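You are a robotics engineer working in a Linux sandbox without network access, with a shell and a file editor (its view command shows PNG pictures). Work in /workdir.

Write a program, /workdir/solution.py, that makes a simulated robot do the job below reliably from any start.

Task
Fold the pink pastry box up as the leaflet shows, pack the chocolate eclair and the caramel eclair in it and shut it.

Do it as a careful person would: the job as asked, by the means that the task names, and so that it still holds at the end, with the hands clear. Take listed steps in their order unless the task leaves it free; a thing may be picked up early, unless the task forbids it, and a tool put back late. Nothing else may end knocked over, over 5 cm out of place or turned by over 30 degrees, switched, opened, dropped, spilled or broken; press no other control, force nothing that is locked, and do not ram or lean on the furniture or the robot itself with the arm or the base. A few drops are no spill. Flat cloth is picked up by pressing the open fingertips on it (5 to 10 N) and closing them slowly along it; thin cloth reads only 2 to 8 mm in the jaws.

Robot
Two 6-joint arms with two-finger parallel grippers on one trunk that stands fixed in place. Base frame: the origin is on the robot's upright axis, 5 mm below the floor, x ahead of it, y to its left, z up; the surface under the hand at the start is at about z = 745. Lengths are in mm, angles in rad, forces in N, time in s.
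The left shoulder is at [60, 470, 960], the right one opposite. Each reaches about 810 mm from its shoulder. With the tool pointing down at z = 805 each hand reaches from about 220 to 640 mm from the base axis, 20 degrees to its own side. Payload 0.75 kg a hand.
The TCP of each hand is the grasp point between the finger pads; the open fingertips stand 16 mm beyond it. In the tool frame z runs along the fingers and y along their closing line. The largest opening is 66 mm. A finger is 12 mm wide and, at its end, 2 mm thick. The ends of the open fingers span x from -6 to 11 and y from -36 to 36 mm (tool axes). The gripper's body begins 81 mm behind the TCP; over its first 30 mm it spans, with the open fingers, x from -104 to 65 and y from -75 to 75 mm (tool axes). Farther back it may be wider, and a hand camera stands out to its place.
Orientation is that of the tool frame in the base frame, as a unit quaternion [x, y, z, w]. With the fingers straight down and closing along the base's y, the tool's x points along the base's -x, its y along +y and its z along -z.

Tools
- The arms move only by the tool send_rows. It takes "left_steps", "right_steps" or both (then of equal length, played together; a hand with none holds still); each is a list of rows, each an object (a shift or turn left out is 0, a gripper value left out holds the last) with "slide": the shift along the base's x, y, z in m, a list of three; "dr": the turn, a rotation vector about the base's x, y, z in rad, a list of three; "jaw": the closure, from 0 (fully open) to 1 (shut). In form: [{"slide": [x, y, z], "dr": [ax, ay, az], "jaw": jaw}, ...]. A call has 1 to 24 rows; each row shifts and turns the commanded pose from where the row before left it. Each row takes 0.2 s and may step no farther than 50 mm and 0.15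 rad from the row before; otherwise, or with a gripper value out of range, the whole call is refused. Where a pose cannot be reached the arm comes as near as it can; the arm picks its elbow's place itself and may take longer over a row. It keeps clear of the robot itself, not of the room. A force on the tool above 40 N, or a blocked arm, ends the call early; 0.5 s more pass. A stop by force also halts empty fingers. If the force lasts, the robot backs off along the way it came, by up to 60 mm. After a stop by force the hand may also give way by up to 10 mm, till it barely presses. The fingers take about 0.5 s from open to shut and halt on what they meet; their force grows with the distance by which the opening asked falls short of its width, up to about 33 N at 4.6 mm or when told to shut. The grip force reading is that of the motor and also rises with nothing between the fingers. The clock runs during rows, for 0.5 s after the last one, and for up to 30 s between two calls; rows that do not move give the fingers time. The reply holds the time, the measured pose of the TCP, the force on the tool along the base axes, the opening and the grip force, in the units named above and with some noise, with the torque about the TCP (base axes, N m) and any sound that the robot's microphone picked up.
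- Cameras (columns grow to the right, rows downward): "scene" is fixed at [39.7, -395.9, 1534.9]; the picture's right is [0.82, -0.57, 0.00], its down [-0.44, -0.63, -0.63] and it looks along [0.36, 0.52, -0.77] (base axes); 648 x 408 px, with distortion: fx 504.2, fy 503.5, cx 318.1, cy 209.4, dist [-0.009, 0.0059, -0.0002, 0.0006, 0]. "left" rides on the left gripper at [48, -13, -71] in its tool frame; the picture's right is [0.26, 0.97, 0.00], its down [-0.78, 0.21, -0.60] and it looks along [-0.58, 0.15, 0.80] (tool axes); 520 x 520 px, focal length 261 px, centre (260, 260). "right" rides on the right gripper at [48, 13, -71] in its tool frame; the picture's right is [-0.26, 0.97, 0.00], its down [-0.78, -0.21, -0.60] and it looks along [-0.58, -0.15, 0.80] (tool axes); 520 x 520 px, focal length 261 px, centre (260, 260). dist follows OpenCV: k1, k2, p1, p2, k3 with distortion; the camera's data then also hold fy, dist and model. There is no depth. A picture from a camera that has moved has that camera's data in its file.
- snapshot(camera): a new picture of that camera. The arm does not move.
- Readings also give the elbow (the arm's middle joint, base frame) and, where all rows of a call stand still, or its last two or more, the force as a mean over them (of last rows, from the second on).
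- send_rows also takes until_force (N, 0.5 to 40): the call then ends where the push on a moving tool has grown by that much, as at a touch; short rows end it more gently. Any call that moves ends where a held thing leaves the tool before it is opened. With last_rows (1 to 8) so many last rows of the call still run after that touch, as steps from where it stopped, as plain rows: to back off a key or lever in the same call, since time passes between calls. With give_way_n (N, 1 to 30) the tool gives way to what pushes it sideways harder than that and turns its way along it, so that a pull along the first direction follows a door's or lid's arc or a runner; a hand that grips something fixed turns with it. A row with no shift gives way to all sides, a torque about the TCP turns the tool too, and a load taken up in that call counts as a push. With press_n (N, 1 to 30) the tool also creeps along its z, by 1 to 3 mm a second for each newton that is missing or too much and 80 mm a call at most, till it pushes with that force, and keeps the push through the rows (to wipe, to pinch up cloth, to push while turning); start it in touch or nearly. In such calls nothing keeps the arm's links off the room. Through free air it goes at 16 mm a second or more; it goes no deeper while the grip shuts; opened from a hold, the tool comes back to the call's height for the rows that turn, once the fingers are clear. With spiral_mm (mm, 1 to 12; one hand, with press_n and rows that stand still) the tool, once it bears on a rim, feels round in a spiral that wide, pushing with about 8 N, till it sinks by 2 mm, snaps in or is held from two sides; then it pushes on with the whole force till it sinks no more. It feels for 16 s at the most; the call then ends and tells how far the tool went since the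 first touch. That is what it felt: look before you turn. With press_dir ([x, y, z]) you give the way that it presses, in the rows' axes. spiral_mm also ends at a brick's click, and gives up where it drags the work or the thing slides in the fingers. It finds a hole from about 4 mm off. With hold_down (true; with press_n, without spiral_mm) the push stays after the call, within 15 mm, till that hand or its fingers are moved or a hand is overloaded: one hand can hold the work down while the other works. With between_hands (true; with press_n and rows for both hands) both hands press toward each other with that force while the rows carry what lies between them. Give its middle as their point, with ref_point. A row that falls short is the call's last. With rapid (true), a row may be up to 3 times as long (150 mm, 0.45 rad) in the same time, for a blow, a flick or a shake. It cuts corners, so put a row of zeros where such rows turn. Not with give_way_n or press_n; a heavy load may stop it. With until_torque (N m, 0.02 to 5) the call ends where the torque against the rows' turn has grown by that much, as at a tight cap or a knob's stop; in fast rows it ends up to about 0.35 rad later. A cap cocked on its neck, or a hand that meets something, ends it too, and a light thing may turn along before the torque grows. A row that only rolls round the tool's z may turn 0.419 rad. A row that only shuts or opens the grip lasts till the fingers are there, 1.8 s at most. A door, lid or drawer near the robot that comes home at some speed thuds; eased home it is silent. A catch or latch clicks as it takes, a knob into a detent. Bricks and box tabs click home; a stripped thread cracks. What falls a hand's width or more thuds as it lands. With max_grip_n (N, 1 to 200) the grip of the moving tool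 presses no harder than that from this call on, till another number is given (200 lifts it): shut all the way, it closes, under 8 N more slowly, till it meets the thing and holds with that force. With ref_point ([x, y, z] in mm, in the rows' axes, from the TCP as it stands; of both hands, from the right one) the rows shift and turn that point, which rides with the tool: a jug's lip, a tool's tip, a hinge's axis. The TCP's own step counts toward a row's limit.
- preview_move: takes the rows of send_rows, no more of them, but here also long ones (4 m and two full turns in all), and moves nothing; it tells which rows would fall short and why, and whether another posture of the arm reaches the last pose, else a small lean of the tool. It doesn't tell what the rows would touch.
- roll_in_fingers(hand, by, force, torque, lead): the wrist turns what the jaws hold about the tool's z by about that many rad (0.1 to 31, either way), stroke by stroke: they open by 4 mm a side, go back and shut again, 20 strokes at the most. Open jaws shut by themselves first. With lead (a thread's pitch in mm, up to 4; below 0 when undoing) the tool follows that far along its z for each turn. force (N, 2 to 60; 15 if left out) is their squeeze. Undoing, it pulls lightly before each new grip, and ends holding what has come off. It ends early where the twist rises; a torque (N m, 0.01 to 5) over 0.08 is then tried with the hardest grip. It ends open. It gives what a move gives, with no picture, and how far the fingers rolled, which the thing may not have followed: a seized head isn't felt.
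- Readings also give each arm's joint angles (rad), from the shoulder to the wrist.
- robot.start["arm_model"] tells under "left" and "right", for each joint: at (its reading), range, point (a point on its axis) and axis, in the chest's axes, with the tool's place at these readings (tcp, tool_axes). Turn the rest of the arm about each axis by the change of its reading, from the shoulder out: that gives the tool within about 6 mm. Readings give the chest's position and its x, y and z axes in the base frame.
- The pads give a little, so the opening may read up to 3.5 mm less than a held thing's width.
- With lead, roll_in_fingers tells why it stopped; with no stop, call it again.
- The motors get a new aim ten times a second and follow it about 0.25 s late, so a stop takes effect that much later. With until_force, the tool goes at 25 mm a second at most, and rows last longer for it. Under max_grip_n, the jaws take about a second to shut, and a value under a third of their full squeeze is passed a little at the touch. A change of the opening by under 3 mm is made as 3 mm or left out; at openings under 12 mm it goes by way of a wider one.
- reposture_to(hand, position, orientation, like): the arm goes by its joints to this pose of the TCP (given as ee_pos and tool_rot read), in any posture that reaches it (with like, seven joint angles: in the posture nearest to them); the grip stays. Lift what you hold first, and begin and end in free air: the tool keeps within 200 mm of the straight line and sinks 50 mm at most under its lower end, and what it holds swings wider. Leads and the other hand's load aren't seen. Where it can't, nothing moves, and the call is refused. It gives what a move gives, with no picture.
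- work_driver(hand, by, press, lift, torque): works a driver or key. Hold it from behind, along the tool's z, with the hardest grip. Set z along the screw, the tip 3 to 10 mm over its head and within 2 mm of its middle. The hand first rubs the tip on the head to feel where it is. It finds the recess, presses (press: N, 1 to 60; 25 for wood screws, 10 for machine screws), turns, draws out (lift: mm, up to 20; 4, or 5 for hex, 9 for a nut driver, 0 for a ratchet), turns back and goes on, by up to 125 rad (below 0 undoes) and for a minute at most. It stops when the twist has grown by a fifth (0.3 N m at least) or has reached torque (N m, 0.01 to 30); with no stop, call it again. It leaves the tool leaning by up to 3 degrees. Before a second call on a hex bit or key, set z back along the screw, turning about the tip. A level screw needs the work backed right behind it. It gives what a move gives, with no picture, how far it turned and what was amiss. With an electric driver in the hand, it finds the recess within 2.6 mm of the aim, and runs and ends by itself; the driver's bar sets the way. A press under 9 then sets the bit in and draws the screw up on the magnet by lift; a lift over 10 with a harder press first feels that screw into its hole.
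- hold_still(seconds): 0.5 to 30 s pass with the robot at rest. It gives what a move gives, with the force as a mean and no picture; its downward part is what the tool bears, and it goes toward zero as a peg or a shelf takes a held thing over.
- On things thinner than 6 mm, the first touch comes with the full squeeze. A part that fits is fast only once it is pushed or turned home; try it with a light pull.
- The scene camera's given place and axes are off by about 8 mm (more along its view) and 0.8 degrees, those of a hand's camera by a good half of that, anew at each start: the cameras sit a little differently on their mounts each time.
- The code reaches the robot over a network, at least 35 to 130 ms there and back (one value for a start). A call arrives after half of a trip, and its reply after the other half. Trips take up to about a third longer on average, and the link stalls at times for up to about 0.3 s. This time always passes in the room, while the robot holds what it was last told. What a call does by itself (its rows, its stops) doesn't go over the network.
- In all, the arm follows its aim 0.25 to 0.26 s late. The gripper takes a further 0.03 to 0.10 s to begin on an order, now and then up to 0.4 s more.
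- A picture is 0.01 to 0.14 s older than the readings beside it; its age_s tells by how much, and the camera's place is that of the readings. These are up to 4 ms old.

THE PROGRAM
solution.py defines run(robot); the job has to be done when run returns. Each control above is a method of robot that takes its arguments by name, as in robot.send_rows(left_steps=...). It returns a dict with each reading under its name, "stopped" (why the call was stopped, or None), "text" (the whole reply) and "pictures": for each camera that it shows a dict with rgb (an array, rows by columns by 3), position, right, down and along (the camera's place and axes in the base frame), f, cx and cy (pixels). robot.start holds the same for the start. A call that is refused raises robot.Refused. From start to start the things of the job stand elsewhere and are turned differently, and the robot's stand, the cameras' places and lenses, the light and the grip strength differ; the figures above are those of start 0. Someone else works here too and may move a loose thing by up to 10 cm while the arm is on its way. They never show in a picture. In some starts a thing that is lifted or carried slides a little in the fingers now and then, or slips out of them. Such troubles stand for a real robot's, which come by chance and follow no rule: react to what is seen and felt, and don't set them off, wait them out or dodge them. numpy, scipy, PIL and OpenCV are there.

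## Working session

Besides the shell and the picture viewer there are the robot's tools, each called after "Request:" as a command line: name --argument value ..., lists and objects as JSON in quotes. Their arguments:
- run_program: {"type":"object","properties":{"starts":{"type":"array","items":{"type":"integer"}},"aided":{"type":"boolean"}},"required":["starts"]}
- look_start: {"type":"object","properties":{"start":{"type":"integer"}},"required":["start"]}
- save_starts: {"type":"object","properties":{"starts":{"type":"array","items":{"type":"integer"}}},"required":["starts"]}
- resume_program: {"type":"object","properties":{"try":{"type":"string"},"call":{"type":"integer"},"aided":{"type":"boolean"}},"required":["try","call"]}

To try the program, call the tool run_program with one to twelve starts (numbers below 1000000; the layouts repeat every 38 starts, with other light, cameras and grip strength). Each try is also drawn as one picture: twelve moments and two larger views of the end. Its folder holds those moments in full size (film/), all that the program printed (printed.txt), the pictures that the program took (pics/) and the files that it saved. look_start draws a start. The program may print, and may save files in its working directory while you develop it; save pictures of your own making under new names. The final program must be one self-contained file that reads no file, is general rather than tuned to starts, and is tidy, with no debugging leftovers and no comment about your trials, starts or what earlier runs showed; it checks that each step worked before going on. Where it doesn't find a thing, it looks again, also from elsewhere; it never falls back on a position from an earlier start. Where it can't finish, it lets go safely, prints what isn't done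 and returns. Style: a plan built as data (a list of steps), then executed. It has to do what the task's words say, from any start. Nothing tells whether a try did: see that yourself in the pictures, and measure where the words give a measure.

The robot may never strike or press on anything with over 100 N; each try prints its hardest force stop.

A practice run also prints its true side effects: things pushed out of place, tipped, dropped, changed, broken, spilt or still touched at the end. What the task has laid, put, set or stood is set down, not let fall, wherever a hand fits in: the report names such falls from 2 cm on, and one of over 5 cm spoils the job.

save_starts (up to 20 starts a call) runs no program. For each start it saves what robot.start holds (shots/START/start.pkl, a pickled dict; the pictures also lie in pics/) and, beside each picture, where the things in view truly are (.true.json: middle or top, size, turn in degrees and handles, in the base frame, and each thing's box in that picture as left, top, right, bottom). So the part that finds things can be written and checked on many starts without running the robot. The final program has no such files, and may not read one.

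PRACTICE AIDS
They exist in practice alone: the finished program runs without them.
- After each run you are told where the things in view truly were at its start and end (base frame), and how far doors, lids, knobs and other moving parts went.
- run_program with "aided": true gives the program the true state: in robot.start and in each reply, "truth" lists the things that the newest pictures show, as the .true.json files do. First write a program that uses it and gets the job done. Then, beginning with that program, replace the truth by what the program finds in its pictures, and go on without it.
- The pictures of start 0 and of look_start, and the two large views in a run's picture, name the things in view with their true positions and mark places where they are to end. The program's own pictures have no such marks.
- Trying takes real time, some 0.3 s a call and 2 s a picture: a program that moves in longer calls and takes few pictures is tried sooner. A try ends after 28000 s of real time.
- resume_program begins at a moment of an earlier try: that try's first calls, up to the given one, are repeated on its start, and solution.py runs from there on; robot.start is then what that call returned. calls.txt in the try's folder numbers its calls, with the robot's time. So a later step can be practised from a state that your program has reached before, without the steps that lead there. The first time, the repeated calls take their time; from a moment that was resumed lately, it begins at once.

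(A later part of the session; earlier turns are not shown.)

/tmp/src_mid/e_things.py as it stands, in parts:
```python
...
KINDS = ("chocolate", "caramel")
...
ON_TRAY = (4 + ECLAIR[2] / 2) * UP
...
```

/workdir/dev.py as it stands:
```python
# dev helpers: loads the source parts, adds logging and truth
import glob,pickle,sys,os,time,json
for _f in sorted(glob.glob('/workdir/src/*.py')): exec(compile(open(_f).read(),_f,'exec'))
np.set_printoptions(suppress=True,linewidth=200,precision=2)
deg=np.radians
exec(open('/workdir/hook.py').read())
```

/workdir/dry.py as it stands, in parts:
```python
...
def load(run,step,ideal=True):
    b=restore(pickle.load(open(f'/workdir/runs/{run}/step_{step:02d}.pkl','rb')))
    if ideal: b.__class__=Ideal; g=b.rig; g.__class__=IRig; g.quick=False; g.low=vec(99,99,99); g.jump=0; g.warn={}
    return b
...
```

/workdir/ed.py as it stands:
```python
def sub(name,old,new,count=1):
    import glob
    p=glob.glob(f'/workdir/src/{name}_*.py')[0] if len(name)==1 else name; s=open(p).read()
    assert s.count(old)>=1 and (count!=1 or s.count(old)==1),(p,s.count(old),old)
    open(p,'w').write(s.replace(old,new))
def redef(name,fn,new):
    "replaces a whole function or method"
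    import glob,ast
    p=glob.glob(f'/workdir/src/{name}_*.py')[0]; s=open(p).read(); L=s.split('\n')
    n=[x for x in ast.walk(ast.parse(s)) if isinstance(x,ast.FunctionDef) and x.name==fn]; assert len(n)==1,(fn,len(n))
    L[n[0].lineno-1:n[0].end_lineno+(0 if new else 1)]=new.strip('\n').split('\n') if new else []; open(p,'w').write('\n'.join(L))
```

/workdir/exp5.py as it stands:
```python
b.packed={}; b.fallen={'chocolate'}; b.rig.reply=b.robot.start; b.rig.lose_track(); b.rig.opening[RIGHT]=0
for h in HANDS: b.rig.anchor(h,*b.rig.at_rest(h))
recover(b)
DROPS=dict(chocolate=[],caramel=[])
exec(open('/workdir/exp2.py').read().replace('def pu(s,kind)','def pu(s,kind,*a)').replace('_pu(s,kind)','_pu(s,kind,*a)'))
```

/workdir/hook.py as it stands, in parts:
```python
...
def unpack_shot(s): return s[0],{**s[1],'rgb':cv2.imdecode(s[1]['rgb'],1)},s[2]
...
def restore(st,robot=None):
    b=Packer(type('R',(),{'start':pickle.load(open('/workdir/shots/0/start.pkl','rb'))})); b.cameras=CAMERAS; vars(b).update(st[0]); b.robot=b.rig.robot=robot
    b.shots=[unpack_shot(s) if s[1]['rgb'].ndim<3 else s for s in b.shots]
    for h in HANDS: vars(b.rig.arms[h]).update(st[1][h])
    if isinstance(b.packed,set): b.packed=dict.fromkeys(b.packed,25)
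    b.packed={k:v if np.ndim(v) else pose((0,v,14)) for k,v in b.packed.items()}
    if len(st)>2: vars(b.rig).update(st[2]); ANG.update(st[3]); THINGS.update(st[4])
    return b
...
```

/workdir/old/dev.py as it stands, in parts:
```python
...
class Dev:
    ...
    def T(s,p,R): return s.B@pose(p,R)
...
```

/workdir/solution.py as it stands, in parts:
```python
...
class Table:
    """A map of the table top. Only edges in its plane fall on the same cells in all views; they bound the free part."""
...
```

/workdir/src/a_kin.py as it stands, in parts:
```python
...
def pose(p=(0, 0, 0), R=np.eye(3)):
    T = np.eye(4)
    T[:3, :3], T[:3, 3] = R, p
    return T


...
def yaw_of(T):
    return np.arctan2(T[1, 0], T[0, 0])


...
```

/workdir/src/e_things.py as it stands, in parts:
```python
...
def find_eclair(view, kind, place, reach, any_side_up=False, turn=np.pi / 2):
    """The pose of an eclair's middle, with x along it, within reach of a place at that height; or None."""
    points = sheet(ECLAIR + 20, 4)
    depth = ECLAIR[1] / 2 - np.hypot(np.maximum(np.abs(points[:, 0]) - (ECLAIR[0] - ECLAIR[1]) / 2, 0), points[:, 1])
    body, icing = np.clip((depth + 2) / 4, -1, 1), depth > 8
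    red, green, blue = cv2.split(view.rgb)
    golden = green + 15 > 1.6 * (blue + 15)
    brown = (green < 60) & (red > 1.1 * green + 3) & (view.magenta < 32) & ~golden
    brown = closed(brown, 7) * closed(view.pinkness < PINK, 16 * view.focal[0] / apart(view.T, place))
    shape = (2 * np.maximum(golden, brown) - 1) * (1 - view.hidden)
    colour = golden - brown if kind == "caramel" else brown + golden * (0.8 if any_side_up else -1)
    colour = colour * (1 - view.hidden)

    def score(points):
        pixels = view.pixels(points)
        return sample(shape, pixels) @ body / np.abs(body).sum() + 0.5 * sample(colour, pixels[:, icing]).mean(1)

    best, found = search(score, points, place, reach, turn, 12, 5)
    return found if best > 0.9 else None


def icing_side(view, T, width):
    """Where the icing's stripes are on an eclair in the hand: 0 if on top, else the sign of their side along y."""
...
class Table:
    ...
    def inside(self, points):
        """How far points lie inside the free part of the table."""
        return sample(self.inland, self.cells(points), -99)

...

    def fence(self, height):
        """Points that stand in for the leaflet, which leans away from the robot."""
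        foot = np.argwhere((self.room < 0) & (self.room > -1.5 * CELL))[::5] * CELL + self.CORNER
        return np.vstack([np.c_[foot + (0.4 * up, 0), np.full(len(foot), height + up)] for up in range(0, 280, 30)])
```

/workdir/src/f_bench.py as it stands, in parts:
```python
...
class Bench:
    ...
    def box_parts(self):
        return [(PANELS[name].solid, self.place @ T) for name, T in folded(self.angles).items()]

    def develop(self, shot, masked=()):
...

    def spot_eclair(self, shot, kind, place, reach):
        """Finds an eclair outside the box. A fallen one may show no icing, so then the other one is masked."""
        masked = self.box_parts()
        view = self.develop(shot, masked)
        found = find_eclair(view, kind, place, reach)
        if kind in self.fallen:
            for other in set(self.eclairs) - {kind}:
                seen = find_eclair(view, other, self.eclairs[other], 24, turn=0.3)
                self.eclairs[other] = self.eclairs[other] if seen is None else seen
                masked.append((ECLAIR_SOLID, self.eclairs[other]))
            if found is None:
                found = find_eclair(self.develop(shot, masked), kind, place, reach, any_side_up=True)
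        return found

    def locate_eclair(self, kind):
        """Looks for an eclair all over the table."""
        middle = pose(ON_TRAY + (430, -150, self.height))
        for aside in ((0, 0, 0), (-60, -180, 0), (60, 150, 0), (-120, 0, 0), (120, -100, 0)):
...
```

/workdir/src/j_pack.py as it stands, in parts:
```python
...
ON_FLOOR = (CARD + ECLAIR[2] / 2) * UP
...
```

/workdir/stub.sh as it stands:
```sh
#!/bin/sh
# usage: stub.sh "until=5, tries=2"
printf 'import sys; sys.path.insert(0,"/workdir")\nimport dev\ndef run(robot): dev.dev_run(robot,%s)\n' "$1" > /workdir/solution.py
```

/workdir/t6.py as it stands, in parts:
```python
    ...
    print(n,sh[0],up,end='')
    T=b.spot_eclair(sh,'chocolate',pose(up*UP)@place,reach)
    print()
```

View /workdir/v/a.png

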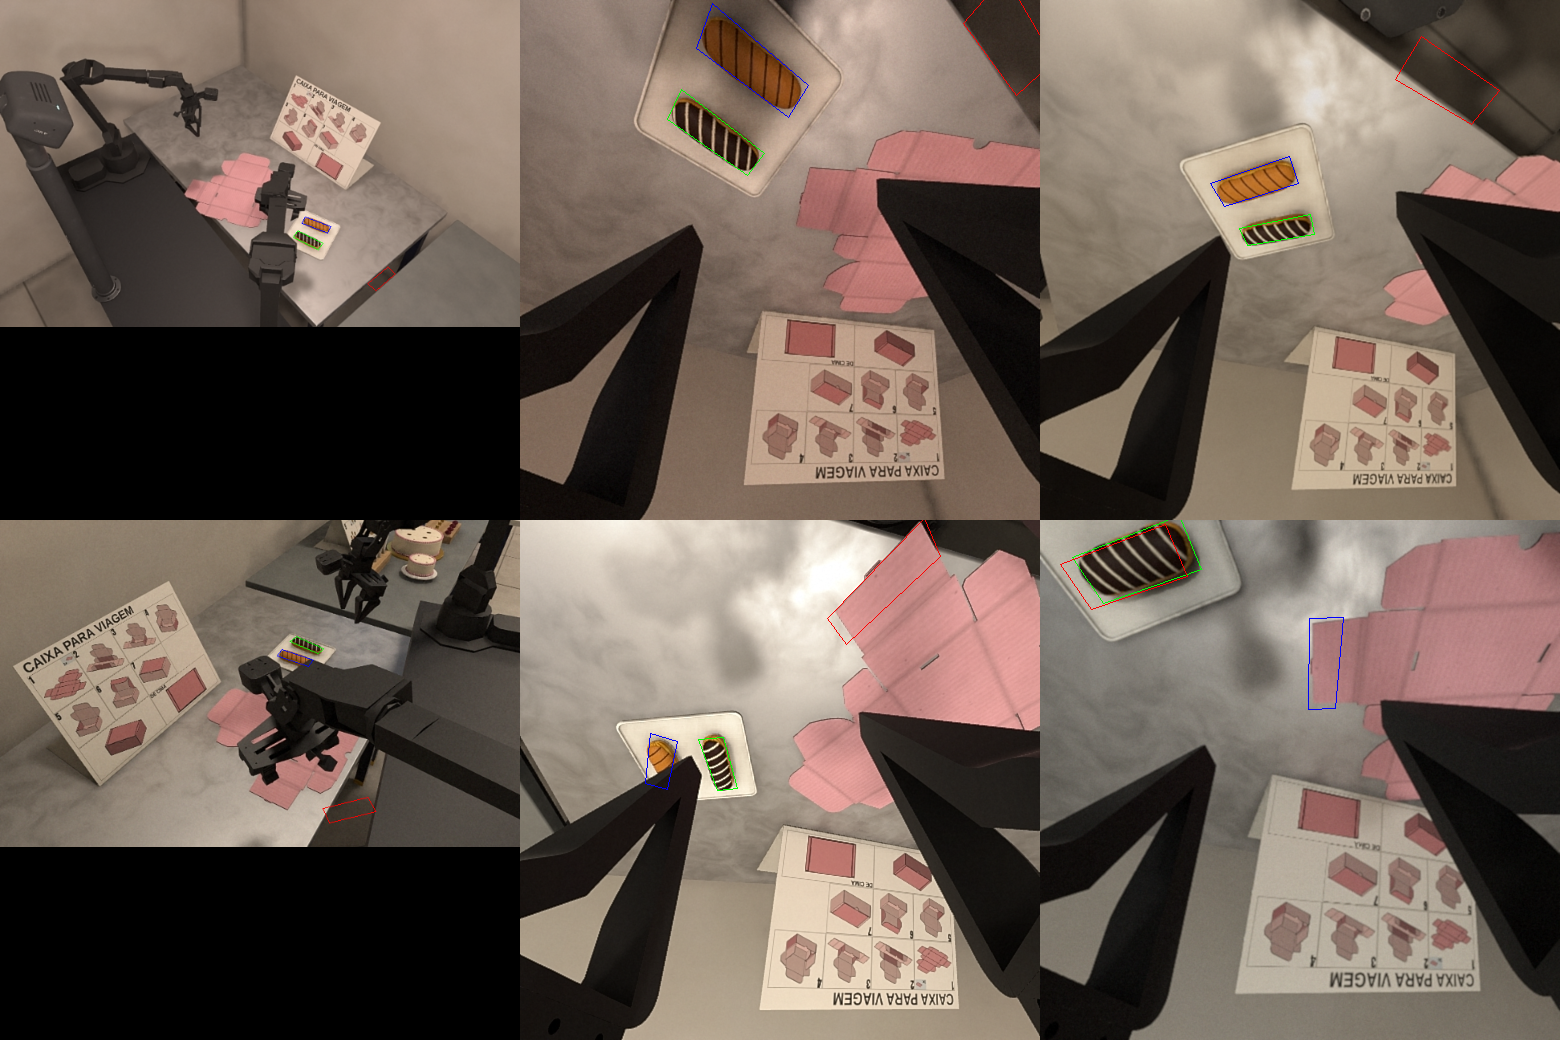

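```bash
cd /workdir && python - <<'E'
from ed import *
sub('e','return found if best > 0.9 else None\n\n\ndef icing_side','return found if best > (0.68 if any_side_up else 0.9) else None\n\n\ndef icing_side')
sub('e','''    def fence(self, height):''','''    def crop(self, view, height):
        """Masks what a view shows beyond the free part."""
        rays = view.rays(np.dstack(np.indices(view.hidden.shape)[::-1]))
        hits = view.T[:3, 3] + rays * (height - view.T[2, 3]) / np.minimum(rays[..., 2:], -0.01)
        view.hidden[self.inside(hits) < -8] = 1
        return view

    def fence(self, height):''')
redef('f','spot_eclair','''
    def spot_eclair(self, shot, kind, place, reach):
        """Finds an eclair outside the box. A fallen one may show no icing, so then the other one is masked."""
        masked = self.box_parts()
        view = self.develop(shot, masked)
        if kind not in self.fallen:
            return find_eclair(view, kind, place, reach)
        for other in set(self.eclairs) - {kind}:
            seen = find_eclair(view, other, self.eclairs[other], 24, turn=0.3)
            self.eclairs[other] = self.eclairs[other] if seen is None else seen
            masked.append((ECLAIR_SOLID, self.eclairs[other]))
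        found = find_eclair(self.table.crop(view, place[2, 3]), kind, place, reach)
        if found is None:
            view = self.table.crop(self.develop(shot, masked), place[2, 3])
            found = find_eclair(view, kind, place, reach, any_side_up=True)
        return found
''')
E
grep -n "def state" -A14 hook.py; grep -n "def restore" -A16 hook.py
cat > t7.py <<'E'
from dev import *
import dev,glob
_s=dev.search; last=[0]
def s2(*a,**k):
    r=_s(*a,**k); last[0]=r; return r
dev.search=s2
runs=sorted(glob.glob('runs/06[5-7]_*'))[int(sys.argv[1])::2]
for d in runs:
    out=[]
    for f in sorted(glob.glob(d+'/shot_0[3-6]*.pkl')):
        try: ps,st,where=pickle.load(open(f,'rb'))
        except Exception as e: continue
        if not str(where).split()[-1].startswith('lies_in_box'): continue
        b=restore(st); sh=unpack_shot(ps); mid=b.place@pose(ON_FLOOR)
        v=b.develop(sh); T=find_eclair(v,'chocolate',mid,36)
        if T is None: out.append('unseen'); break
        v=b.develop(sh,[(ECLAIR_SOLID,T)])
        for k in KINDS:
            find_eclair(v,k,mid,36,True); out.append(f'{sh[0][0]}{k[:2]} {last[0][0]:.2f}')
        break
    print(d[5:],*out,flush=True)
E
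(python t7.py 0 > a0.txt 2>&1 &  python t7.py 1 > a1.txt 2>&1; wait); cat a0.txt a1.txt | cut -c1-150 | paste - - -
```

```text
19:def state(b,light=False):
20-    v={k:x for k,x in vars(b).items() if k not in('robot','rig','sighting')+(('shots','table','surveys') if light else ())}
21-    if 'shots' in v: v['shots']=[pack_shot(s) for s in v['shots']] if not b.table else []
22-    g={k:x for k,x in vars(b.rig).items() if k not in('robot','arms','loads')}; g['reply']={k:x for k,x in g['reply'].items() if k!='pictures'}
23-    return v,{h:dict(vars(a)) for h,a in b.rig.arms.items()},g,dict(ANG),dict(THINGS)
24-def restore(st,robot=None):
25-    b=Packer(type('R',(),{'start':pickle.load(open('/workdir/shots/0/start.pkl','rb'))})); b.cameras=CAMERAS; vars(b).update(st[0]); b.robot=b.rig.robot=robot
26-    b.shots=[unpack_shot(s) if s[1]['rgb'].ndim<3 else s for s in b.shots]
27-    for h in HANDS: vars(b.rig.arms[h]).update(st[1][h])
28-    if isinstance(b.packed,set): b.packed=dict.fromkeys(b.packed,25)
29-    b.packed={k:v if np.ndim(v) else pose((0,v,14)) for k,v in b.packed.items()}
30-    if len(st)>2: vars(b.rig).update(st[2]); ANG.update(st[3]); THINGS.update(st[4])
31-    return b
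32-class Proxy:
33-    def __init__(s,r): s.r=r; s.start=r.start; s.Refused=r.Refused; absorb(r.start)
24:def restore(st,robot=None):
25-    b=Packer(type('R',(),{'start':pickle.load(open('/workdir/shots/0/start.pkl','rb'))})); b.cameras=CAMERAS; vars(b).update(st[0]); b.robot=b.rig.robot=robot
26-    b.shots=[unpack_shot(s) if s[1]['rgb'].ndim<3 else s for s in b.shots]
27-    for h in HANDS: vars(b.rig.arms[h]).update(st[1][h])
28-    if isinstance(b.packed,set): b.packed=dict.fromkeys(b.packed,25)
29-    b.packed={k:v if np.ndim(v) else pose((0,v,14)) for k,v in b.packed.items()}
30-    if len(st)>2: vars(b.rig).update(st[2]); ANG.update(st[3]); THINGS.update(st[4])
31-    return b
32-class Proxy:
33-    def __init__(s,r): s.r=r; s.start=r.start; s.Refused=r.Refused; absorb(r.start)
34-    def __getattr__(s,n):
35-        def call(**k):
36-            r=getattr(s.r,n)(**k); D.calls+=1; absorb(r); return r
37-        return call
38-_note=Rig.note
39-def note(g,r):
40-    _note(g,r)
Traceback (most recent call last):	  File "/workdir/t7.py", line 13, in <module>	    if not str(where).split()[-1].startswith('lies_in_box'): continue
Traceback (most recent call last):	  File "/workdir/t7.py", line 13, in <module>	    if not str(where).split()[-1].startswith('lies_in_box'): continue
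```

```bash
cd /workdir && sed -i "s/str(where).split()\[-1\]/('x '+str(where)).split()[-1]/; s#runs/06\[5-7\]_#runs/06[6-9]_#" t7.py; (python t7.py 0 > a0.txt 2>&1 &  python t7.py 1 > a1.txt 2>&1; wait); cat a0.txt a1.txt | cut -c1-150 | paste - - -
cat > t6.py <<'E'
from dev import *
import dev,glob
_s=dev.search
def s2(*a,**k):
    r=_s(*a,**k); print('   ',round(r[0],2),r[1][:3,3].round(),round(np.degrees(yaw_of(r[1]))),end=''); return r
dev.search=s2
tb=restore(pickle.load(open('runs/071_start231/step_16.pkl','rb'))).table
for n in (426,427,429,434,454):
    ps,st,where=pickle.load(open(f'runs/082_start231/shot_{n:04d}.pkl','rb'))
    b=restore(st); sh=unpack_shot(ps); b.fallen={'chocolate'}; b.table=tb
    place,reach=(b.eclairs['chocolate'],50) if 'chocolate' in b.eclairs else (pose(ON_TRAY + (430, -150, b.height)),300)
    print(n,sh[0],end='')
    T=b.spot_eclair(sh,'chocolate',place,reach)
    print()
E
python t6.py
```

```text
066_start152	066_start154	066_start159
066_start178	066_start185	066_start187
067_start194	067_start196	067_start199
067_start201	067_start203	067_start205
068_start207	068_start210	068_start212
068_start214	068_start217	068_start219
069_start200	069_start222	066_start153
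066_start155	066_start171	066_start182
066_start186	066_start188	067_start195
067_start198	067_start200	067_start202
067_start204	067_start206	068_start208
068_start211	068_start213	068_start215
068_start218	068_start221	069_start203
069_start227		
426 right    1.33 [ 499. -172.  766.] 22    0.93 [ 528. -222.  766.] -84
427 scene    1.13 [ 501. -170.  766.] 20    0.27 [738. 104. 766.] 25    0.44 [ 526. -225.  766.] -74
429 right    1.06 [ 504. -172.  766.] 28    0.54 [ 510. -201.  766.] -73    0.81 [ 524. -222.  766.] -71
434 right    1.08 [ 503. -173.  766.] 26    0.58 [ 510. -199.  766.] 106    0.85 [ 523. -222.  766.] 100
454 right    1.05 [ 503. -173.  766.] 27    0.59 [ 510. -200.  766.] -71    0.84 [ 523. -223.  766.] -80
```

```bash
cd /workdir && python - <<'E'
import pickle,glob
from dev import *
for f in sorted(glob.glob('runs/069_start200/shot_0[3-4]*.pkl'))[18:40]:
    ps,st,where=pickle.load(open(f,'rb')); print(f[-8:-4],ps[0],where)
E
```

```text
0383 scene pack:129 carry_over:112 view:51
0391 left pack:130 lies_in_box:23 look:186 view:51
0392 right pack:130 lies_in_box:23 look:186 view:51
0393 scene pack:130 lies_in_box:23 look:186 view:51
0394 right pack:130 lies_in_box:24 view:51
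0397 right pack:129 carry_over:106 pick_up:85 hover:72 view:51
0403 left pack:129 carry_over:112 view:51
0404 right pack:129 carry_over:112 view:51
0405 scene pack:129 carry_over:112 view:51
0413 left pack:130 lies_in_box:23 look:186 view:51
0414 right pack:130 lies_in_box:23 look:186 view:51
0415 scene pack:130 lies_in_box:23 look:186 view:51
0417 left pack:130 lies_in_box:23 look:192 view:51
0418 right pack:130 lies_in_box:23 look:192 view:51
0419 scene pack:130 lies_in_box:23 look:192 view:51
0420 right pack:130 lies_in_box:24 view:51
0429 left fold_wing:322 present_lid:318 look:192 view:51
0430 right fold_wing:322 present_lid:318 look:192 view:51
0431 scene fold_wing:322 present_lid:318 look:192 view:51
0440 left fold_wing:324 twist:308 look:192 view:51
0441 right fold_wing:324 twist:308 look:192 view:51
0442 scene fold_wing:324 twist:308 look:192 view:51
```

```bash
cd /workdir && sed -i "s/('x '+str(where)).split()\[-1\]/('x x '+str(where)).split()[-2]/" t7.py; (python t7.py 0 > a0.txt 2>&1 &  python t7.py 1 > a1.txt 2>&1; wait); cat a0.txt a1.txt | grep ' ' | cut -c1-150 | paste - - -
```

```text
066_start152 rch 0.29 rca 0.29	066_start154 rch 0.31 rca 0.31	066_start159 rch 0.32 rca 0.32
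066_start178 rch 0.32 rca 0.32	066_start185 rch 0.31 rca 0.31	066_start187 rch 0.29 rca 0.29
067_start194 rch 0.32 rca 0.32	067_start196 rch 0.30 rca 0.30	067_start199 rch 0.31 rca 0.31
067_start201 rch 0.28 rca 0.28	067_start203 rch 0.31 rca 0.31	067_start205 rch 0.29 rca 0.29
069_start200 rch 0.28 rca 0.28	069_start222 rch 0.32 rca 0.32	066_start153 rch 0.30 rca 0.30
066_start155 rch 0.30 rca 0.30	066_start171 rch 0.32 rca 0.32	066_start182 rch 0.29 rca 0.29
066_start186 rch 0.31 rca 0.31	066_start188 rch 0.31 rca 0.31	067_start195 rch 0.31 rca 0.31
067_start198 rch 0.30 rca 0.30	067_start200 rch 0.27 rca 0.27	067_start202 rch 0.29 rca 0.29
067_start204 rch 0.31 rca 0.31	067_start206 rch 0.30 rca 0.30	069_start203 rch 0.31 rca 0.31
069_start227 rch 0.28 rca 0.28		
```

```bash
cd /workdir && cp -r src old/src_083 && ./stub.sh "until=18,tries=3,skip=(16,),ck='/workdir/runs/071_start231/step_16.json',pre=\"exec(open('/workdir/exp5.py').read(),{**globals(),'b':b})\"" && cat solution.py && grep -n "def dev_run" -A40 hook.py
```

```text
import sys; sys.path.insert(0,"/workdir")
import dev
def run(robot): dev.dev_run(robot,until=18,tries=3,skip=(16,),ck='/workdir/runs/071_start231/step_16.json',pre="exec(open('/workdir/exp5.py').read(),{**globals(),'b':b})")
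86:def dev_run(robot,until=99,skip=(),tries=1,slow=(),chunk=2,cams=(),pre='',ck=None):
87-    D.slow,D.chunk,D.cams=slow,chunk,cams
88-    sys.stdout=open('out.txt','w',buffering=1); D.log=open('log.txt','w',buffering=1); robot=Proxy(robot); first=0
89-    mark=lambda r:[r['time_s'],*r['left_ee_pos'],*r['right_ee_pos']]
90-    if robot.start['time_s']>0:
91-        c=[(np.abs(vec(*json.load(open(f))[1:])-mark(robot.start)).sum(),f) for f in sorted(glob.glob('/workdir/runs/*/step_*.json'))]; f=ck or min(c)[1]
92-        first=int(f[-7:-5]); D.calls=json.load(open(f))[0]; b=restore(pickle.load(open(f[:-4]+'pkl','rb')),robot); pr('resumed',min(c))
93-    else: b=Packer(robot)
94-    D.b=b; exec(pre)
95-    for i,step in enumerate(PLAN):
96-        if i<first or i in skip: continue
97-        if i>first:
98-            r=robot.hold_still(seconds=.5); json.dump([D.calls,*mark(r)],open(f'step_{i:02d}.json','w')); pickle.dump(state(b),open(f'step_{i:02d}.pkl','wb'))
99-        both(f"== {i} {step.name} call {D.calls} t{b.rig.reply['time_s']:.0f} at {b.place[:2,3].round()}{np.degrees(yaw_of(b.place)):.0f}")
100-        if i>until: return b
101-        for k in range(tries):
102-            try: step.action(b,*step.arguments); break
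103-            except Exception as e:
104-                both('FAIL',repr(e),[f'{f.name}:{f.lineno}' for f in traceback.extract_tb(e.__traceback__)][1:])
105-                if k==tries-1 or not isinstance(e,(Failure,robot.Refused)):
106-                    for c in('scene',*HANDS): b.shoot(c)
107-                    return
108-                both('  recovery',recover(b))
109-    both('DONE',f"t{b.rig.reply['time_s']:.0f}",*(f'{SH[k]}={v:.0f}' for k,v in ANG.items())); return b
```

Request:
resume_program --try "070_start231" --call 368 --aided true

```text
start 231: the program ran to its end; ended at 958 s after 144 calls; force stops 0; side effects: eclair tray was pushed out of place; pastry box lid is still touched; pastry box right dust is still touched; pastry box left dust is still touched; picture: runs/083_start231/film.png
truly, at the start (base frame, mm): pink pastry box middle [273.0, 233.0, 751.0], turned -72.0 degrees; chocolate eclair middle [525.0, -82.0, 766.0], turned -160.0 degrees; pink pastry box inside top [277.0, 234.0, 753.0], turned -72.0 degrees; caramel eclair middle [496.0, -12.0, 766.0], turned -156.0 degrees; pink pastry box left lid wing middle [395.0, 368.0, 751.0], turned to 0.0 degrees (shut 90.0, open 0.0); pink pastry box lid middle [422.0, 281.0, 751.0], turned to -0.0 degrees (shut 90.0, open 0.0); pink pastry box tuck flap middle [492.0, 303.0, 751.0], turned to -0.0 degrees (shut 90.0, open 0.0); pink pastry box left back ear middle [316.0, 354.0, 751.0], turned to 0.0 degrees (shut 90.0, open 0.0); pink pastry box back wall middle [349.0, 257.0, 751.0], turned to -0.0 degrees (shut 90.0, open 0.0); pink pastry box right inner wall middle [326.0, 69.0, 751.0], turned to -0.0 degrees (shut 90.0, open 0.0); pink pastry box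 right lid wing middle [451.0, 193.0, 751.0], turned to 0.0 degrees (shut 90.0, open 0.0); pink pastry box right wall top middle [317.0, 98.0, 751.0], turned to -0.0 degrees (shut 90.0, open 0.0); pink pastry box left outer wall middle [239.0, 338.0, 751.0], turned to -0.0 degrees (shut 90.0, open 0.0); pink pastry box left wall top middle [230.0, 368.0, 751.0], turned to -0.0 degrees (shut 90.0, open 0.0); pink pastry box right front ear middle [231.0, 112.0, 751.0], turned to -0.0 degrees (shut 90.0, open 0.0); pink pastry box right back ear middle [379.0, 159.0, 751.0], turned to 0.0 degrees (shut 90.0, open 0.0)
truly, at the end (base frame, mm): pink pastry box middle [354.0, -3.0, 751.0], turned -89.0 degrees; chocolate eclair middle [382.0, -5.0, 765.0], turned -91.0 degrees; pink pastry box inside top [358.0, -3.0, 753.0], turned -89.0 degrees; caramel eclair middle [338.0, -6.0, 765.0], turned -91.0 degrees; pink pastry box left lid wing middle [411.0, 50.0, 856.0], turned to 172.0 degrees (shut 90.0, open 0.0); pink pastry box right lid wing middle [414.0, -54.0, 856.0], turned to 172.0 degrees (shut 90.0, open 0.0); pink pastry box lid middle [415.0, -2.0, 855.0], turned to -12.2 degrees (shut 90.0, open 0.0); pink pastry box right wall top middle [356.0, -84.0, 806.0], turned to 90.4 degrees (shut 90.0, open 0.0); pink pastry box tuck flap middle [430.0, -2.0, 927.0], turned to -0.2 degrees (shut 90.0, open 0.0); pink pastry box left wall top middle [353.0, 77.0, 806.0], turned to 90.8 degrees (shut 90.0, open 0.0); pink pastry box right inner wall middle [356.0, -80.0, 779.0], turned to 88.9 degrees (shut 90.0, open 0.0); pink pastry box right outer wall middle [356.0, -87.0, 779.0], turned to 89.5 degrees (shut 90.0, open 0.0); pink pastry box back wall middle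 [406.0, -2.0, 779.0], turned to 90.7 degrees (shut 90.0, open 0.0); pink pastry box left inner wall middle [353.0, 73.0, 779.0], turned to 88.4 degrees (shut 90.0, open 0.0); pink pastry box left outer wall middle [353.0, 80.0, 779.0], turned to 89.5 degrees (shut 90.0, open 0.0); pink pastry box front wall middle [303.0, -5.0, 778.0], turned to 89.7 degrees (shut 90.0, open 0.0)
truly, parts that move: pink pastry box left lid wing turns from 90 (shut) to 0 (open) degrees: 0 at the start, 0 to 172 on the way, 172 at the end; pink pastry box lid turns from 90 (shut) to 0 (open) degrees: -0 at the start, -23.5 to -0 on the way, -12.2 at the end; pink pastry box tuck flap turns from 90 (shut) to 0 (open) degrees: -0 at the start, -0.2 to -0 on the way, -0.2 at the end; pink pastry box left back ear turns from 90 (shut) to 0 (open) degrees: 0 at the start, 0 to 89.4 on the way, 89.4 at the end; pink pastry box back wall turns from 90 (shut) to 0 (open) degrees: -0 at the start, -0 to 90.8 on the way, 90.7 at the end; pink pastry box right inner wall turns from 90 (shut) to 0 (open) degrees: -0 at the start, -0 to 88.9 on the way, 88.9 at the end; pink pastry box right lid wing turns from 90 (shut) to 0 (open) degrees: 0 at the start, 0 to 172 on the way, 172 at the end; pink pastry box right wall top turns from 90 (shut) to 0 (open) degrees: -0 at the start, -0 to 90.5 on the way, 90.4 at the end
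```

```bash
cd /workdir && grep -v "^ *look" runs/083_start231/out.txt; cat src/*.py > solution.py; cat src/k_plan.py
```

```text
resumed (np.float64(298.3999999999998), '/workdir/runs/067_start200/step_16.json')
hover est [520 -223 766] -77 chocolate [514.0, -224.0, 777.0] -75.0 tilt 90 [749.0, 805.0] gap 65.9 # 431
held chocolate [514.0, -225.0, 819.0] -78.0 tilt 86 [791.0, 847.0] gap 20.7 # 436
rolled -1.0 True
hover est [365 -189 766] -125 chocolate [358.0, -191.0, 762.0] -124.0 tilt 0 [750.0, 775.0] gap 65.7 # 447
held chocolate [357.0, -192.0, 802.0] -124.0 tilt 1 [790.0, 815.0] gap 29.6 # 452
PACKED chocolate [358.0, -2.0, 765.0] -90.0 tilt 0 [753.0, 778.0] gap 65.5 # 468
hover est [500 -170 766] -156 caramel [494.0, -169.0, 766.0] -156.0 tilt 0 [754.0, 779.0] gap 65.5 # 470
held caramel [494.0, -170.0, 804.0] -157.0 tilt 1 [792.0, 817.0] gap 30.2 # 475
PACKED caramel [316.0, -4.0, 765.0] -90.0 tilt 0 [753.0, 778.0] gap 65.9 # 490
== 17 fold the lid's left wing call 491 t848 at [332 -3]-88
== 18 fold the lid's right wing call 519 t907 at [354 -3]-90
== 19 set the right wing square call 543 t956 at [358 -8]-89


# ---------------------------------------------------------------- the plan

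Step = namedtuple("Step", "name action arguments", defaults=((),))
ATTEMPTS = 3
PLAN = [
    Step("find the flat box", Packer.find_blank),
    Step("calibrate the arms on it", Packer.survey, (VANTAGES[0],)),
    Step("find the tray and the free part of the table", Packer.map_table),
    Step("make room between the arms", Packer.make_room),
    Step("slide the flat box between the arms", Packer.slide_blank),
    Step("calibrate the arms there", Packer.survey, (VANTAGES[1],)),
    Step("fold up the back wall", Packer.raise_back),
    Step("fold up the front wall", Packer.raise_front),
    Step("fold in the right back ear", Packer.fold_ear, (RIGHT, "back")),
    Step("fold in the right front ear", Packer.fold_ear, (RIGHT, "front")),
    Step("fold in the left front ear", Packer.fold_ear, (LEFT, "front")),
    Step("fold in the left back ear", Packer.fold_ear, (LEFT, "back")),
    Step("set the back wall upright", Packer.straighten_back, (LEFT,)),
    Step("fold and lock the left side", Packer.fold_side, (LEFT,)),
    Step("fold and lock the right side", Packer.fold_side, (RIGHT,)),
    Step("pack the chocolate eclair", Packer.pack, ("chocolate",)),
    Step("pack the caramel eclair", Packer.pack, ("caramel",)),
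    Step("fold the lid's left wing", Packer.fold_wing, (LEFT,)),
    Step("fold the lid's right wing", Packer.fold_wing, (RIGHT,)),
    Step("set the right wing square", Packer.square_wing, (RIGHT,)),
    Step("fold the tuck flap", Packer.fold_flap),
    Step("lower the lid", Packer.swing_lid),
    Step("press the lid shut", Packer.press_lid),
    Step("put the tray back", Packer.return_tray),
    Step("take the hands away", Packer.withdraw),
]


def attempt(packer, action, *arguments):
    """Runs an action, which checks its own result; gives what went wrong, or None."""
    try:
        action(packer, *arguments)
    except (Failure, packer.robot.Refused) as trouble:
        return trouble


def recover(packer):
    """Takes the hands off after a mishap and finds out how the box stands now."""
    packer.doubts = {name: max(doubt, 12) for name, doubt in packer.doubts.items()}
    surveyed = (Packer.release, Packer.glance, Packer.withdraw, Packer.find_box_again)
    for action in surveyed if packer.surveys else (Packer.withdraw, Packer.find_blank):
        attempt(packer, action)


def run(robot):
    packer = Packer(robot)
    for number, step in enumerate(PLAN):
        for _ in range(ATTEMPTS):
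            trouble = attempt(packer, step.action, *step.arguments)
            if trouble is None:
                break
            print(f"Could not {step.name}: {trouble}.")
            recover(packer)
        else:
            print("Not done: " + "; ".join(step.name for step in PLAN[number:]) + ".")
            return
```

```bash
cd /workdir && python wrapfmt.py; cat src/*.py > solution.py; awk 'length>120' solution.py | wc -l; wc -l solution.py; python -m pyflakes solution.py 2>&1 | head; python -c "import solution"; rm -rf old/src_083; cp -r src old/src_084
```

```text
0
2412 solution.py
python3.13: No module named pyflakes
```

Request:
run_program --starts '[240,241,242,243,244,245,246,247,248,249,250,251]'

```text
start 240: the program ran to its end; ended at 1021 s after 545 calls; force stops 0; side effects: none; picture: runs/084_start240/film.png
truly, at the start (base frame, mm): pink pastry box middle [396.0, 128.0, 732.0], turned -127.0 degrees; chocolate eclair middle [510.0, -221.0, 747.0], turned -114.0 degrees; pink pastry box inside top [399.0, 126.0, 733.0], turned -127.0 degrees; caramel eclair middle [439.0, -193.0, 747.0], turned -110.0 degrees; pink pastry box front wall middle [333.0, 175.0, 732.0], turned to 0.0 degrees (shut 90.0, open 0.0); pink pastry box left front ear middle [394.0, 257.0, 732.0], turned to -0.0 degrees (shut 90.0, open 0.0); pink pastry box left outer wall middle [462.0, 217.0, 732.0], turned to -0.0 degrees (shut 90.0, open 0.0); pink pastry box back wall middle [459.0, 81.0, 732.0], turned to -0.0 degrees (shut 90.0, open 0.0); pink pastry box left wall top middle [480.0, 242.0, 732.0], turned to -0.0 degrees (shut 90.0, open 0.0); pink pastry box left back ear middle [519.0, 164.0, 732.0], turned to 0.0 degrees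 (shut 90.0, open 0.0); pink pastry box right front ear middle [273.0, 92.0, 732.0], turned to -0.0 degrees (shut 90.0, open 0.0); pink pastry box right outer wall middle [330.0, 39.0, 732.0], turned to -0.0 degrees (shut 90.0, open 0.0); pink pastry box left inner wall middle [498.0, 266.0, 732.0], turned to -0.0 degrees (shut 90.0, open 0.0); pink pastry box right back ear middle [397.0, 0.0, 732.0], turned to 0.0 degrees (shut 90.0, open 0.0); pink pastry box right wall top middle [311.0, 14.0, 732.0], turned to -0.0 degrees (shut 90.0, open 0.0); pink pastry box lid middle [521.0, 35.0, 732.0], turned to -0.0 degrees (shut 90.0, open 0.0)
truly, at the end (base frame, mm): pink pastry box right wall top middle [389.0, -69.0, 787.0], turned to 89.4 degrees (shut 90.0, open 0.0); pink pastry box right outer wall middle [389.0, -72.0, 759.0], turned to 89.5 degrees (shut 90.0, open 0.0); pink pastry box right lid wing middle [390.0, -59.0, 765.0], turned to 95.5 degrees (shut 90.0, open 0.0); pink pastry box right inner wall middle [389.0, -65.0, 760.0], turned to 89.9 degrees (shut 90.0, open 0.0); pink pastry box left wall top middle [387.0, 91.0, 787.0], turned to 89.6 degrees (shut 90.0, open 0.0); white eclair tray middle [474.0, -208.0, 734.0], turned 157.0 degrees; pink pastry box left outer wall middle [387.0, 95.0, 759.0], turned to 89.5 degrees (shut 90.0, open 0.0); pink pastry box lid middle [389.0, 11.0, 784.0], turned to 91.5 degrees (shut 90.0, open 0.0); pink pastry box left inner wall middle [387.0, 88.0, 760.0], turned to 89.7 degrees (shut 90.0, open 0.0); pink pastry box front wall middle [337.0, 11.0, 759.0], turned to 89.3 degrees (shut 90.0, open 0.0); pink pastry box tuck flap middle [340.0, 11.0, 758.0], turned to 88.0 degrees (shut 90.0, open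 0.0); pink pastry box back wall middle [439.0, 12.0, 759.0], turned to 91.1 degrees (shut 90.0, open 0.0)
truly, parts that move: pink pastry box front wall turns from 90 (shut) to 0 (open) degrees: 0 at the start, 0 to 90.1 on the way, 89.3 at the end; pink pastry box left front ear turns from 90 (shut) to 0 (open) degrees: -0 at the start, -0 to 154.5 on the way, 89.4 at the end; pink pastry box left outer wall turns from 90 (shut) to 0 (open) degrees: -0 at the start, -0 to 90.5 on the way, 89.5 at the end; pink pastry box back wall turns from 90 (shut) to 0 (open) degrees: -0 at the start, -0 to 150.9 on the way, 91.1 at the end; pink pastry box left wall top turns from 90 (shut) to 0 (open) degrees: -0 at the start, -0.1 to 98 on the way, 89.6 at the end; pink pastry box left back ear turns from 90 (shut) to 0 (open) degrees: 0 at the start, -38 to 148.7 on the way, 89.4 at the end; pink pastry box right front ear turns from 90 (shut) to 0 (open) degrees: -0 at the start, -7.4 to 163.4 on the way, 89.4 at the end; pink pastry box right outer wall turns from 90 (shut) to 0 (open) degrees: -0 at the start, -0 to 90.5 on the way, 89.5 at the end

start 241: the program ran to its end; ended at 1001 s after 526 calls; force stops 0; side effects: none; picture: runs/084_start241/film.png
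truly, at the start (base frame, mm): pink pastry box middle [406.0, 127.0, 737.0], turned -123.0 degrees; chocolate eclair middle [344.0, -253.0, 752.0], turned 175.0 degrees; pink pastry box inside top [409.0, 125.0, 739.0], turned -123.0 degrees; caramel eclair middle [348.0, -177.0, 752.0], turned 179.0 degrees; pink pastry box front wall middle [339.0, 170.0, 737.0], turned to -0.0 degrees (shut 90.0, open 0.0); white eclair tray middle [346.0, -214.0, 740.0], turned 87.0 degrees; pink pastry box right front ear middle [285.0, 83.0, 737.0], turned to -0.0 degrees (shut 90.0, open 0.0); pink pastry box right outer wall middle [346.0, 34.0, 737.0], turned to -0.0 degrees (shut 90.0, open 0.0); pink pastry box right inner wall middle [313.0, -17.0, 737.0], turned to 0.0 degrees (shut 90.0, open 0.0); pink pastry box right wall top middle [329.0, 8.0, 737.0], turned to -0.0 degrees (shut 90.0, open 0.0); pink pastry box left front ear middle [396.0, 255.0, 737.0], turned to -0.0 degrees (shut 90.0, open 0.0); pink pastry box back wall middle [472.0, 84.0, 737.0], turned to -0.0 degrees (shut 90.0, open 0.0); pink pastry box right back ear middle [415.0, -1.0, 737.0], turned to 0.0 degrees (shut 90.0, open 0.0); pink pastry box left outer wall middle [466.0, 221.0, 737.0], turned to -0.0 degrees (shut 90.0, open 0.0); pink pastry box left wall top middle [482.0, 247.0, 737.0], turned to -0.0 degrees (shut 90.0, open 0.0); pink pastry box right lid wing middle [488.0, -35.0, 737.0], turned to 0.0 degrees (shut 90.0, open 0.0)
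truly, at the end (base frame, mm): pink pastry box right wall top middle [379.0, -86.0, 792.0], turned to 90.6 degrees (shut 90.0, open 0.0); white eclair tray middle [346.0, -214.0, 740.0], turned 87.0 degrees; pink pastry box right outer wall middle [379.0, -89.0, 765.0], turned to 89.5 degrees (shut 90.0, open 0.0); pink pastry box right lid wing middle [379.0, -76.0, 770.0], turned to 94.6 degrees (shut 90.0, open 0.0); pink pastry box right inner wall middle [379.0, -82.0, 765.0], turned to 88.7 degrees (shut 90.0, open 0.0); pink pastry box lid middle [378.0, -6.0, 790.0], turned to 91.5 degrees (shut 90.0, open 0.0); pink pastry box left wall top middle [377.0, 75.0, 792.0], turned to 89.4 degrees (shut 90.0, open 0.0); pink pastry box front wall middle [326.0, -6.0, 764.0], turned to 89.3 degrees (shut 90.0, open 0.0); pink pastry box tuck flap middle [329.0, -6.0, 764.0], turned to 88.0 degrees (shut 90.0, open 0.0); pink pastry box left outer wall middle [377.0, 78.0, 765.0], turned to 89.5 degrees (shut 90.0, open 0.0); pink pastry box left inner wall middle [377.0, 71.0, 766.0], turned to 89.8 degrees (shut 90.0, open 0.0); pink pastry box left lid wing middle [378.0, 65.0, 770.0], turned to 93.1 degrees (shut 90.0, open 0.0); pink pastry box back wall middle [429.0, -5.0, 765.0], turned to 91.2 degrees (shut 90.0, open 0.0)
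truly, parts that move: pink pastry box front wall turns from 90 (shut) to 0 (open) degrees: -0 at the start, -0 to 90 on the way, 89.3 at the end; pink pastry box right front ear turns from 90 (shut) to 0 (open) degrees: -0 at the start, -6.8 to 156.2 on the way, 89.4 at the end; pink pastry box right outer wall turns from 90 (shut) to 0 (open) degrees: -0 at the start, -0.1 to 90.5 on the way, 89.5 at the end; pink pastry box right inner wall turns from 90 (shut) to 0 (open) degrees: 0 at the start, 0 to 109.2 on the way, 88.7 at the end; pink pastry box right wall top turns from 90 (shut) to 0 (open) degrees: -0 at the start, -0 to 98.1 on the way, 90.6 at the end; pink pastry box left front ear turns from 90 (shut) to 0 (open) degrees: -0 at the start, -0.5 to 155.9 on the way, 89.4 at the end; pink pastry box back wall turns from 90 (shut) to 0 (open) degrees: -0 at the start, -0.1 to 150.1 on the way, 91.2 at the end; pink pastry box right back ear turns from 90 (shut) to 0 (open) degrees: 0 at the start, -34.7 to 152.4 on the way, 89.4 at the end

start 242: the program ran to its end; ended at 960 s after 505 calls; force stops 0; side effects: none; picture: runs/084_start242/film.png
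truly, at the start (base frame, mm): pink pastry box middle [385.0, 98.0, 749.0], turned -72.0 degrees; chocolate eclair middle [413.0, -218.0, 765.0], turned -101.0 degrees; pink pastry box inside top [389.0, 99.0, 751.0], turned -72.0 degrees; caramel eclair middle [338.0, -207.0, 764.0], turned -97.0 degrees; pink pastry box front wall middle [310.0, 74.0, 749.0], turned to 0.0 degrees (shut 90.0, open 0.0); pink pastry box left front ear middle [279.0, 171.0, 749.0], turned to -0.0 degrees (shut 90.0, open 0.0); pink pastry box left outer wall middle [350.0, 204.0, 749.0], turned to -0.0 degrees (shut 90.0, open 0.0); pink pastry box right front ear middle [343.0, -23.0, 749.0], turned to -0.0 degrees (shut 90.0, open 0.0); white eclair tray middle [375.0, -212.0, 752.0], turned 171.0 degrees; pink pastry box back wall middle [460.0, 123.0, 749.0], turned to -0.0 degrees (shut 90.0, open 0.0); pink pastry box right outer wall middle [420.0, -7.0, 749.0], turned to -0.0 degrees (shut 90.0, open 0.0); pink pastry box left wall top middle [341.0, 233.0, 749.0], turned to -0.0 degrees (shut 90.0, open 0.0); pink pastry box left back ear middle [427.0, 220.0, 749.0], turned to 0.0 degrees (shut 90.0, open 0.0); pink pastry box right wall top middle [429.0, -37.0, 749.0], turned to -0.0 degrees (shut 90.0, open 0.0); pink pastry box right back ear middle [491.0, 25.0, 749.0], turned to 0.0 degrees (shut 90.0, open 0.0); pink pastry box left inner wall middle [331.0, 261.0, 749.0], turned to -0.0 degrees (shut 90.0, open 0.0)
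truly, at the end (base frame, mm): pink pastry box right wall top middle [376.0, -82.0, 804.0], turned to 89.5 degrees (shut 90.0, open 0.0); white eclair tray middle [375.0, -213.0, 752.0], turned 171.0 degrees; pink pastry box right outer wall middle [376.0, -85.0, 777.0], turned to 89.5 degrees (shut 90.0, open 0.0); pink pastry box right lid wing middle [377.0, -72.0, 782.0], turned to 94.0 degrees (shut 90.0, open 0.0); pink pastry box right inner wall middle [376.0, -78.0, 778.0], turned to 89.8 degrees (shut 90.0, open 0.0); pink pastry box lid middle [378.0, -2.0, 802.0], turned to 91.5 degrees (shut 90.0, open 0.0); pink pastry box left wall top middle [378.0, 78.0, 804.0], turned to 90.1 degrees (shut 90.0, open 0.0); pink pastry box front wall middle [325.0, -1.0, 776.0], turned to 89.3 degrees (shut 90.0, open 0.0); pink pastry box tuck flap middle [328.0, -1.0, 776.0], turned to 88.0 degrees (shut 90.0, open 0.0); pink pastry box left outer wall middle [378.0, 82.0, 777.0], turned to 89.5 degrees (shut 90.0, open 0.0); pink pastry box left inner wall middle [378.0, 75.0, 778.0], turned to 89.2 degrees (shut 90.0, open 0.0); pink pastry box left lid wing middle [379.0, 69.0, 782.0], turned to 94.7 degrees (shut 90.0, open 0.0); pink pastry box back wall middle [428.0, -2.0, 777.0], turned to 91.2 degrees (shut 90.0, open 0.0)
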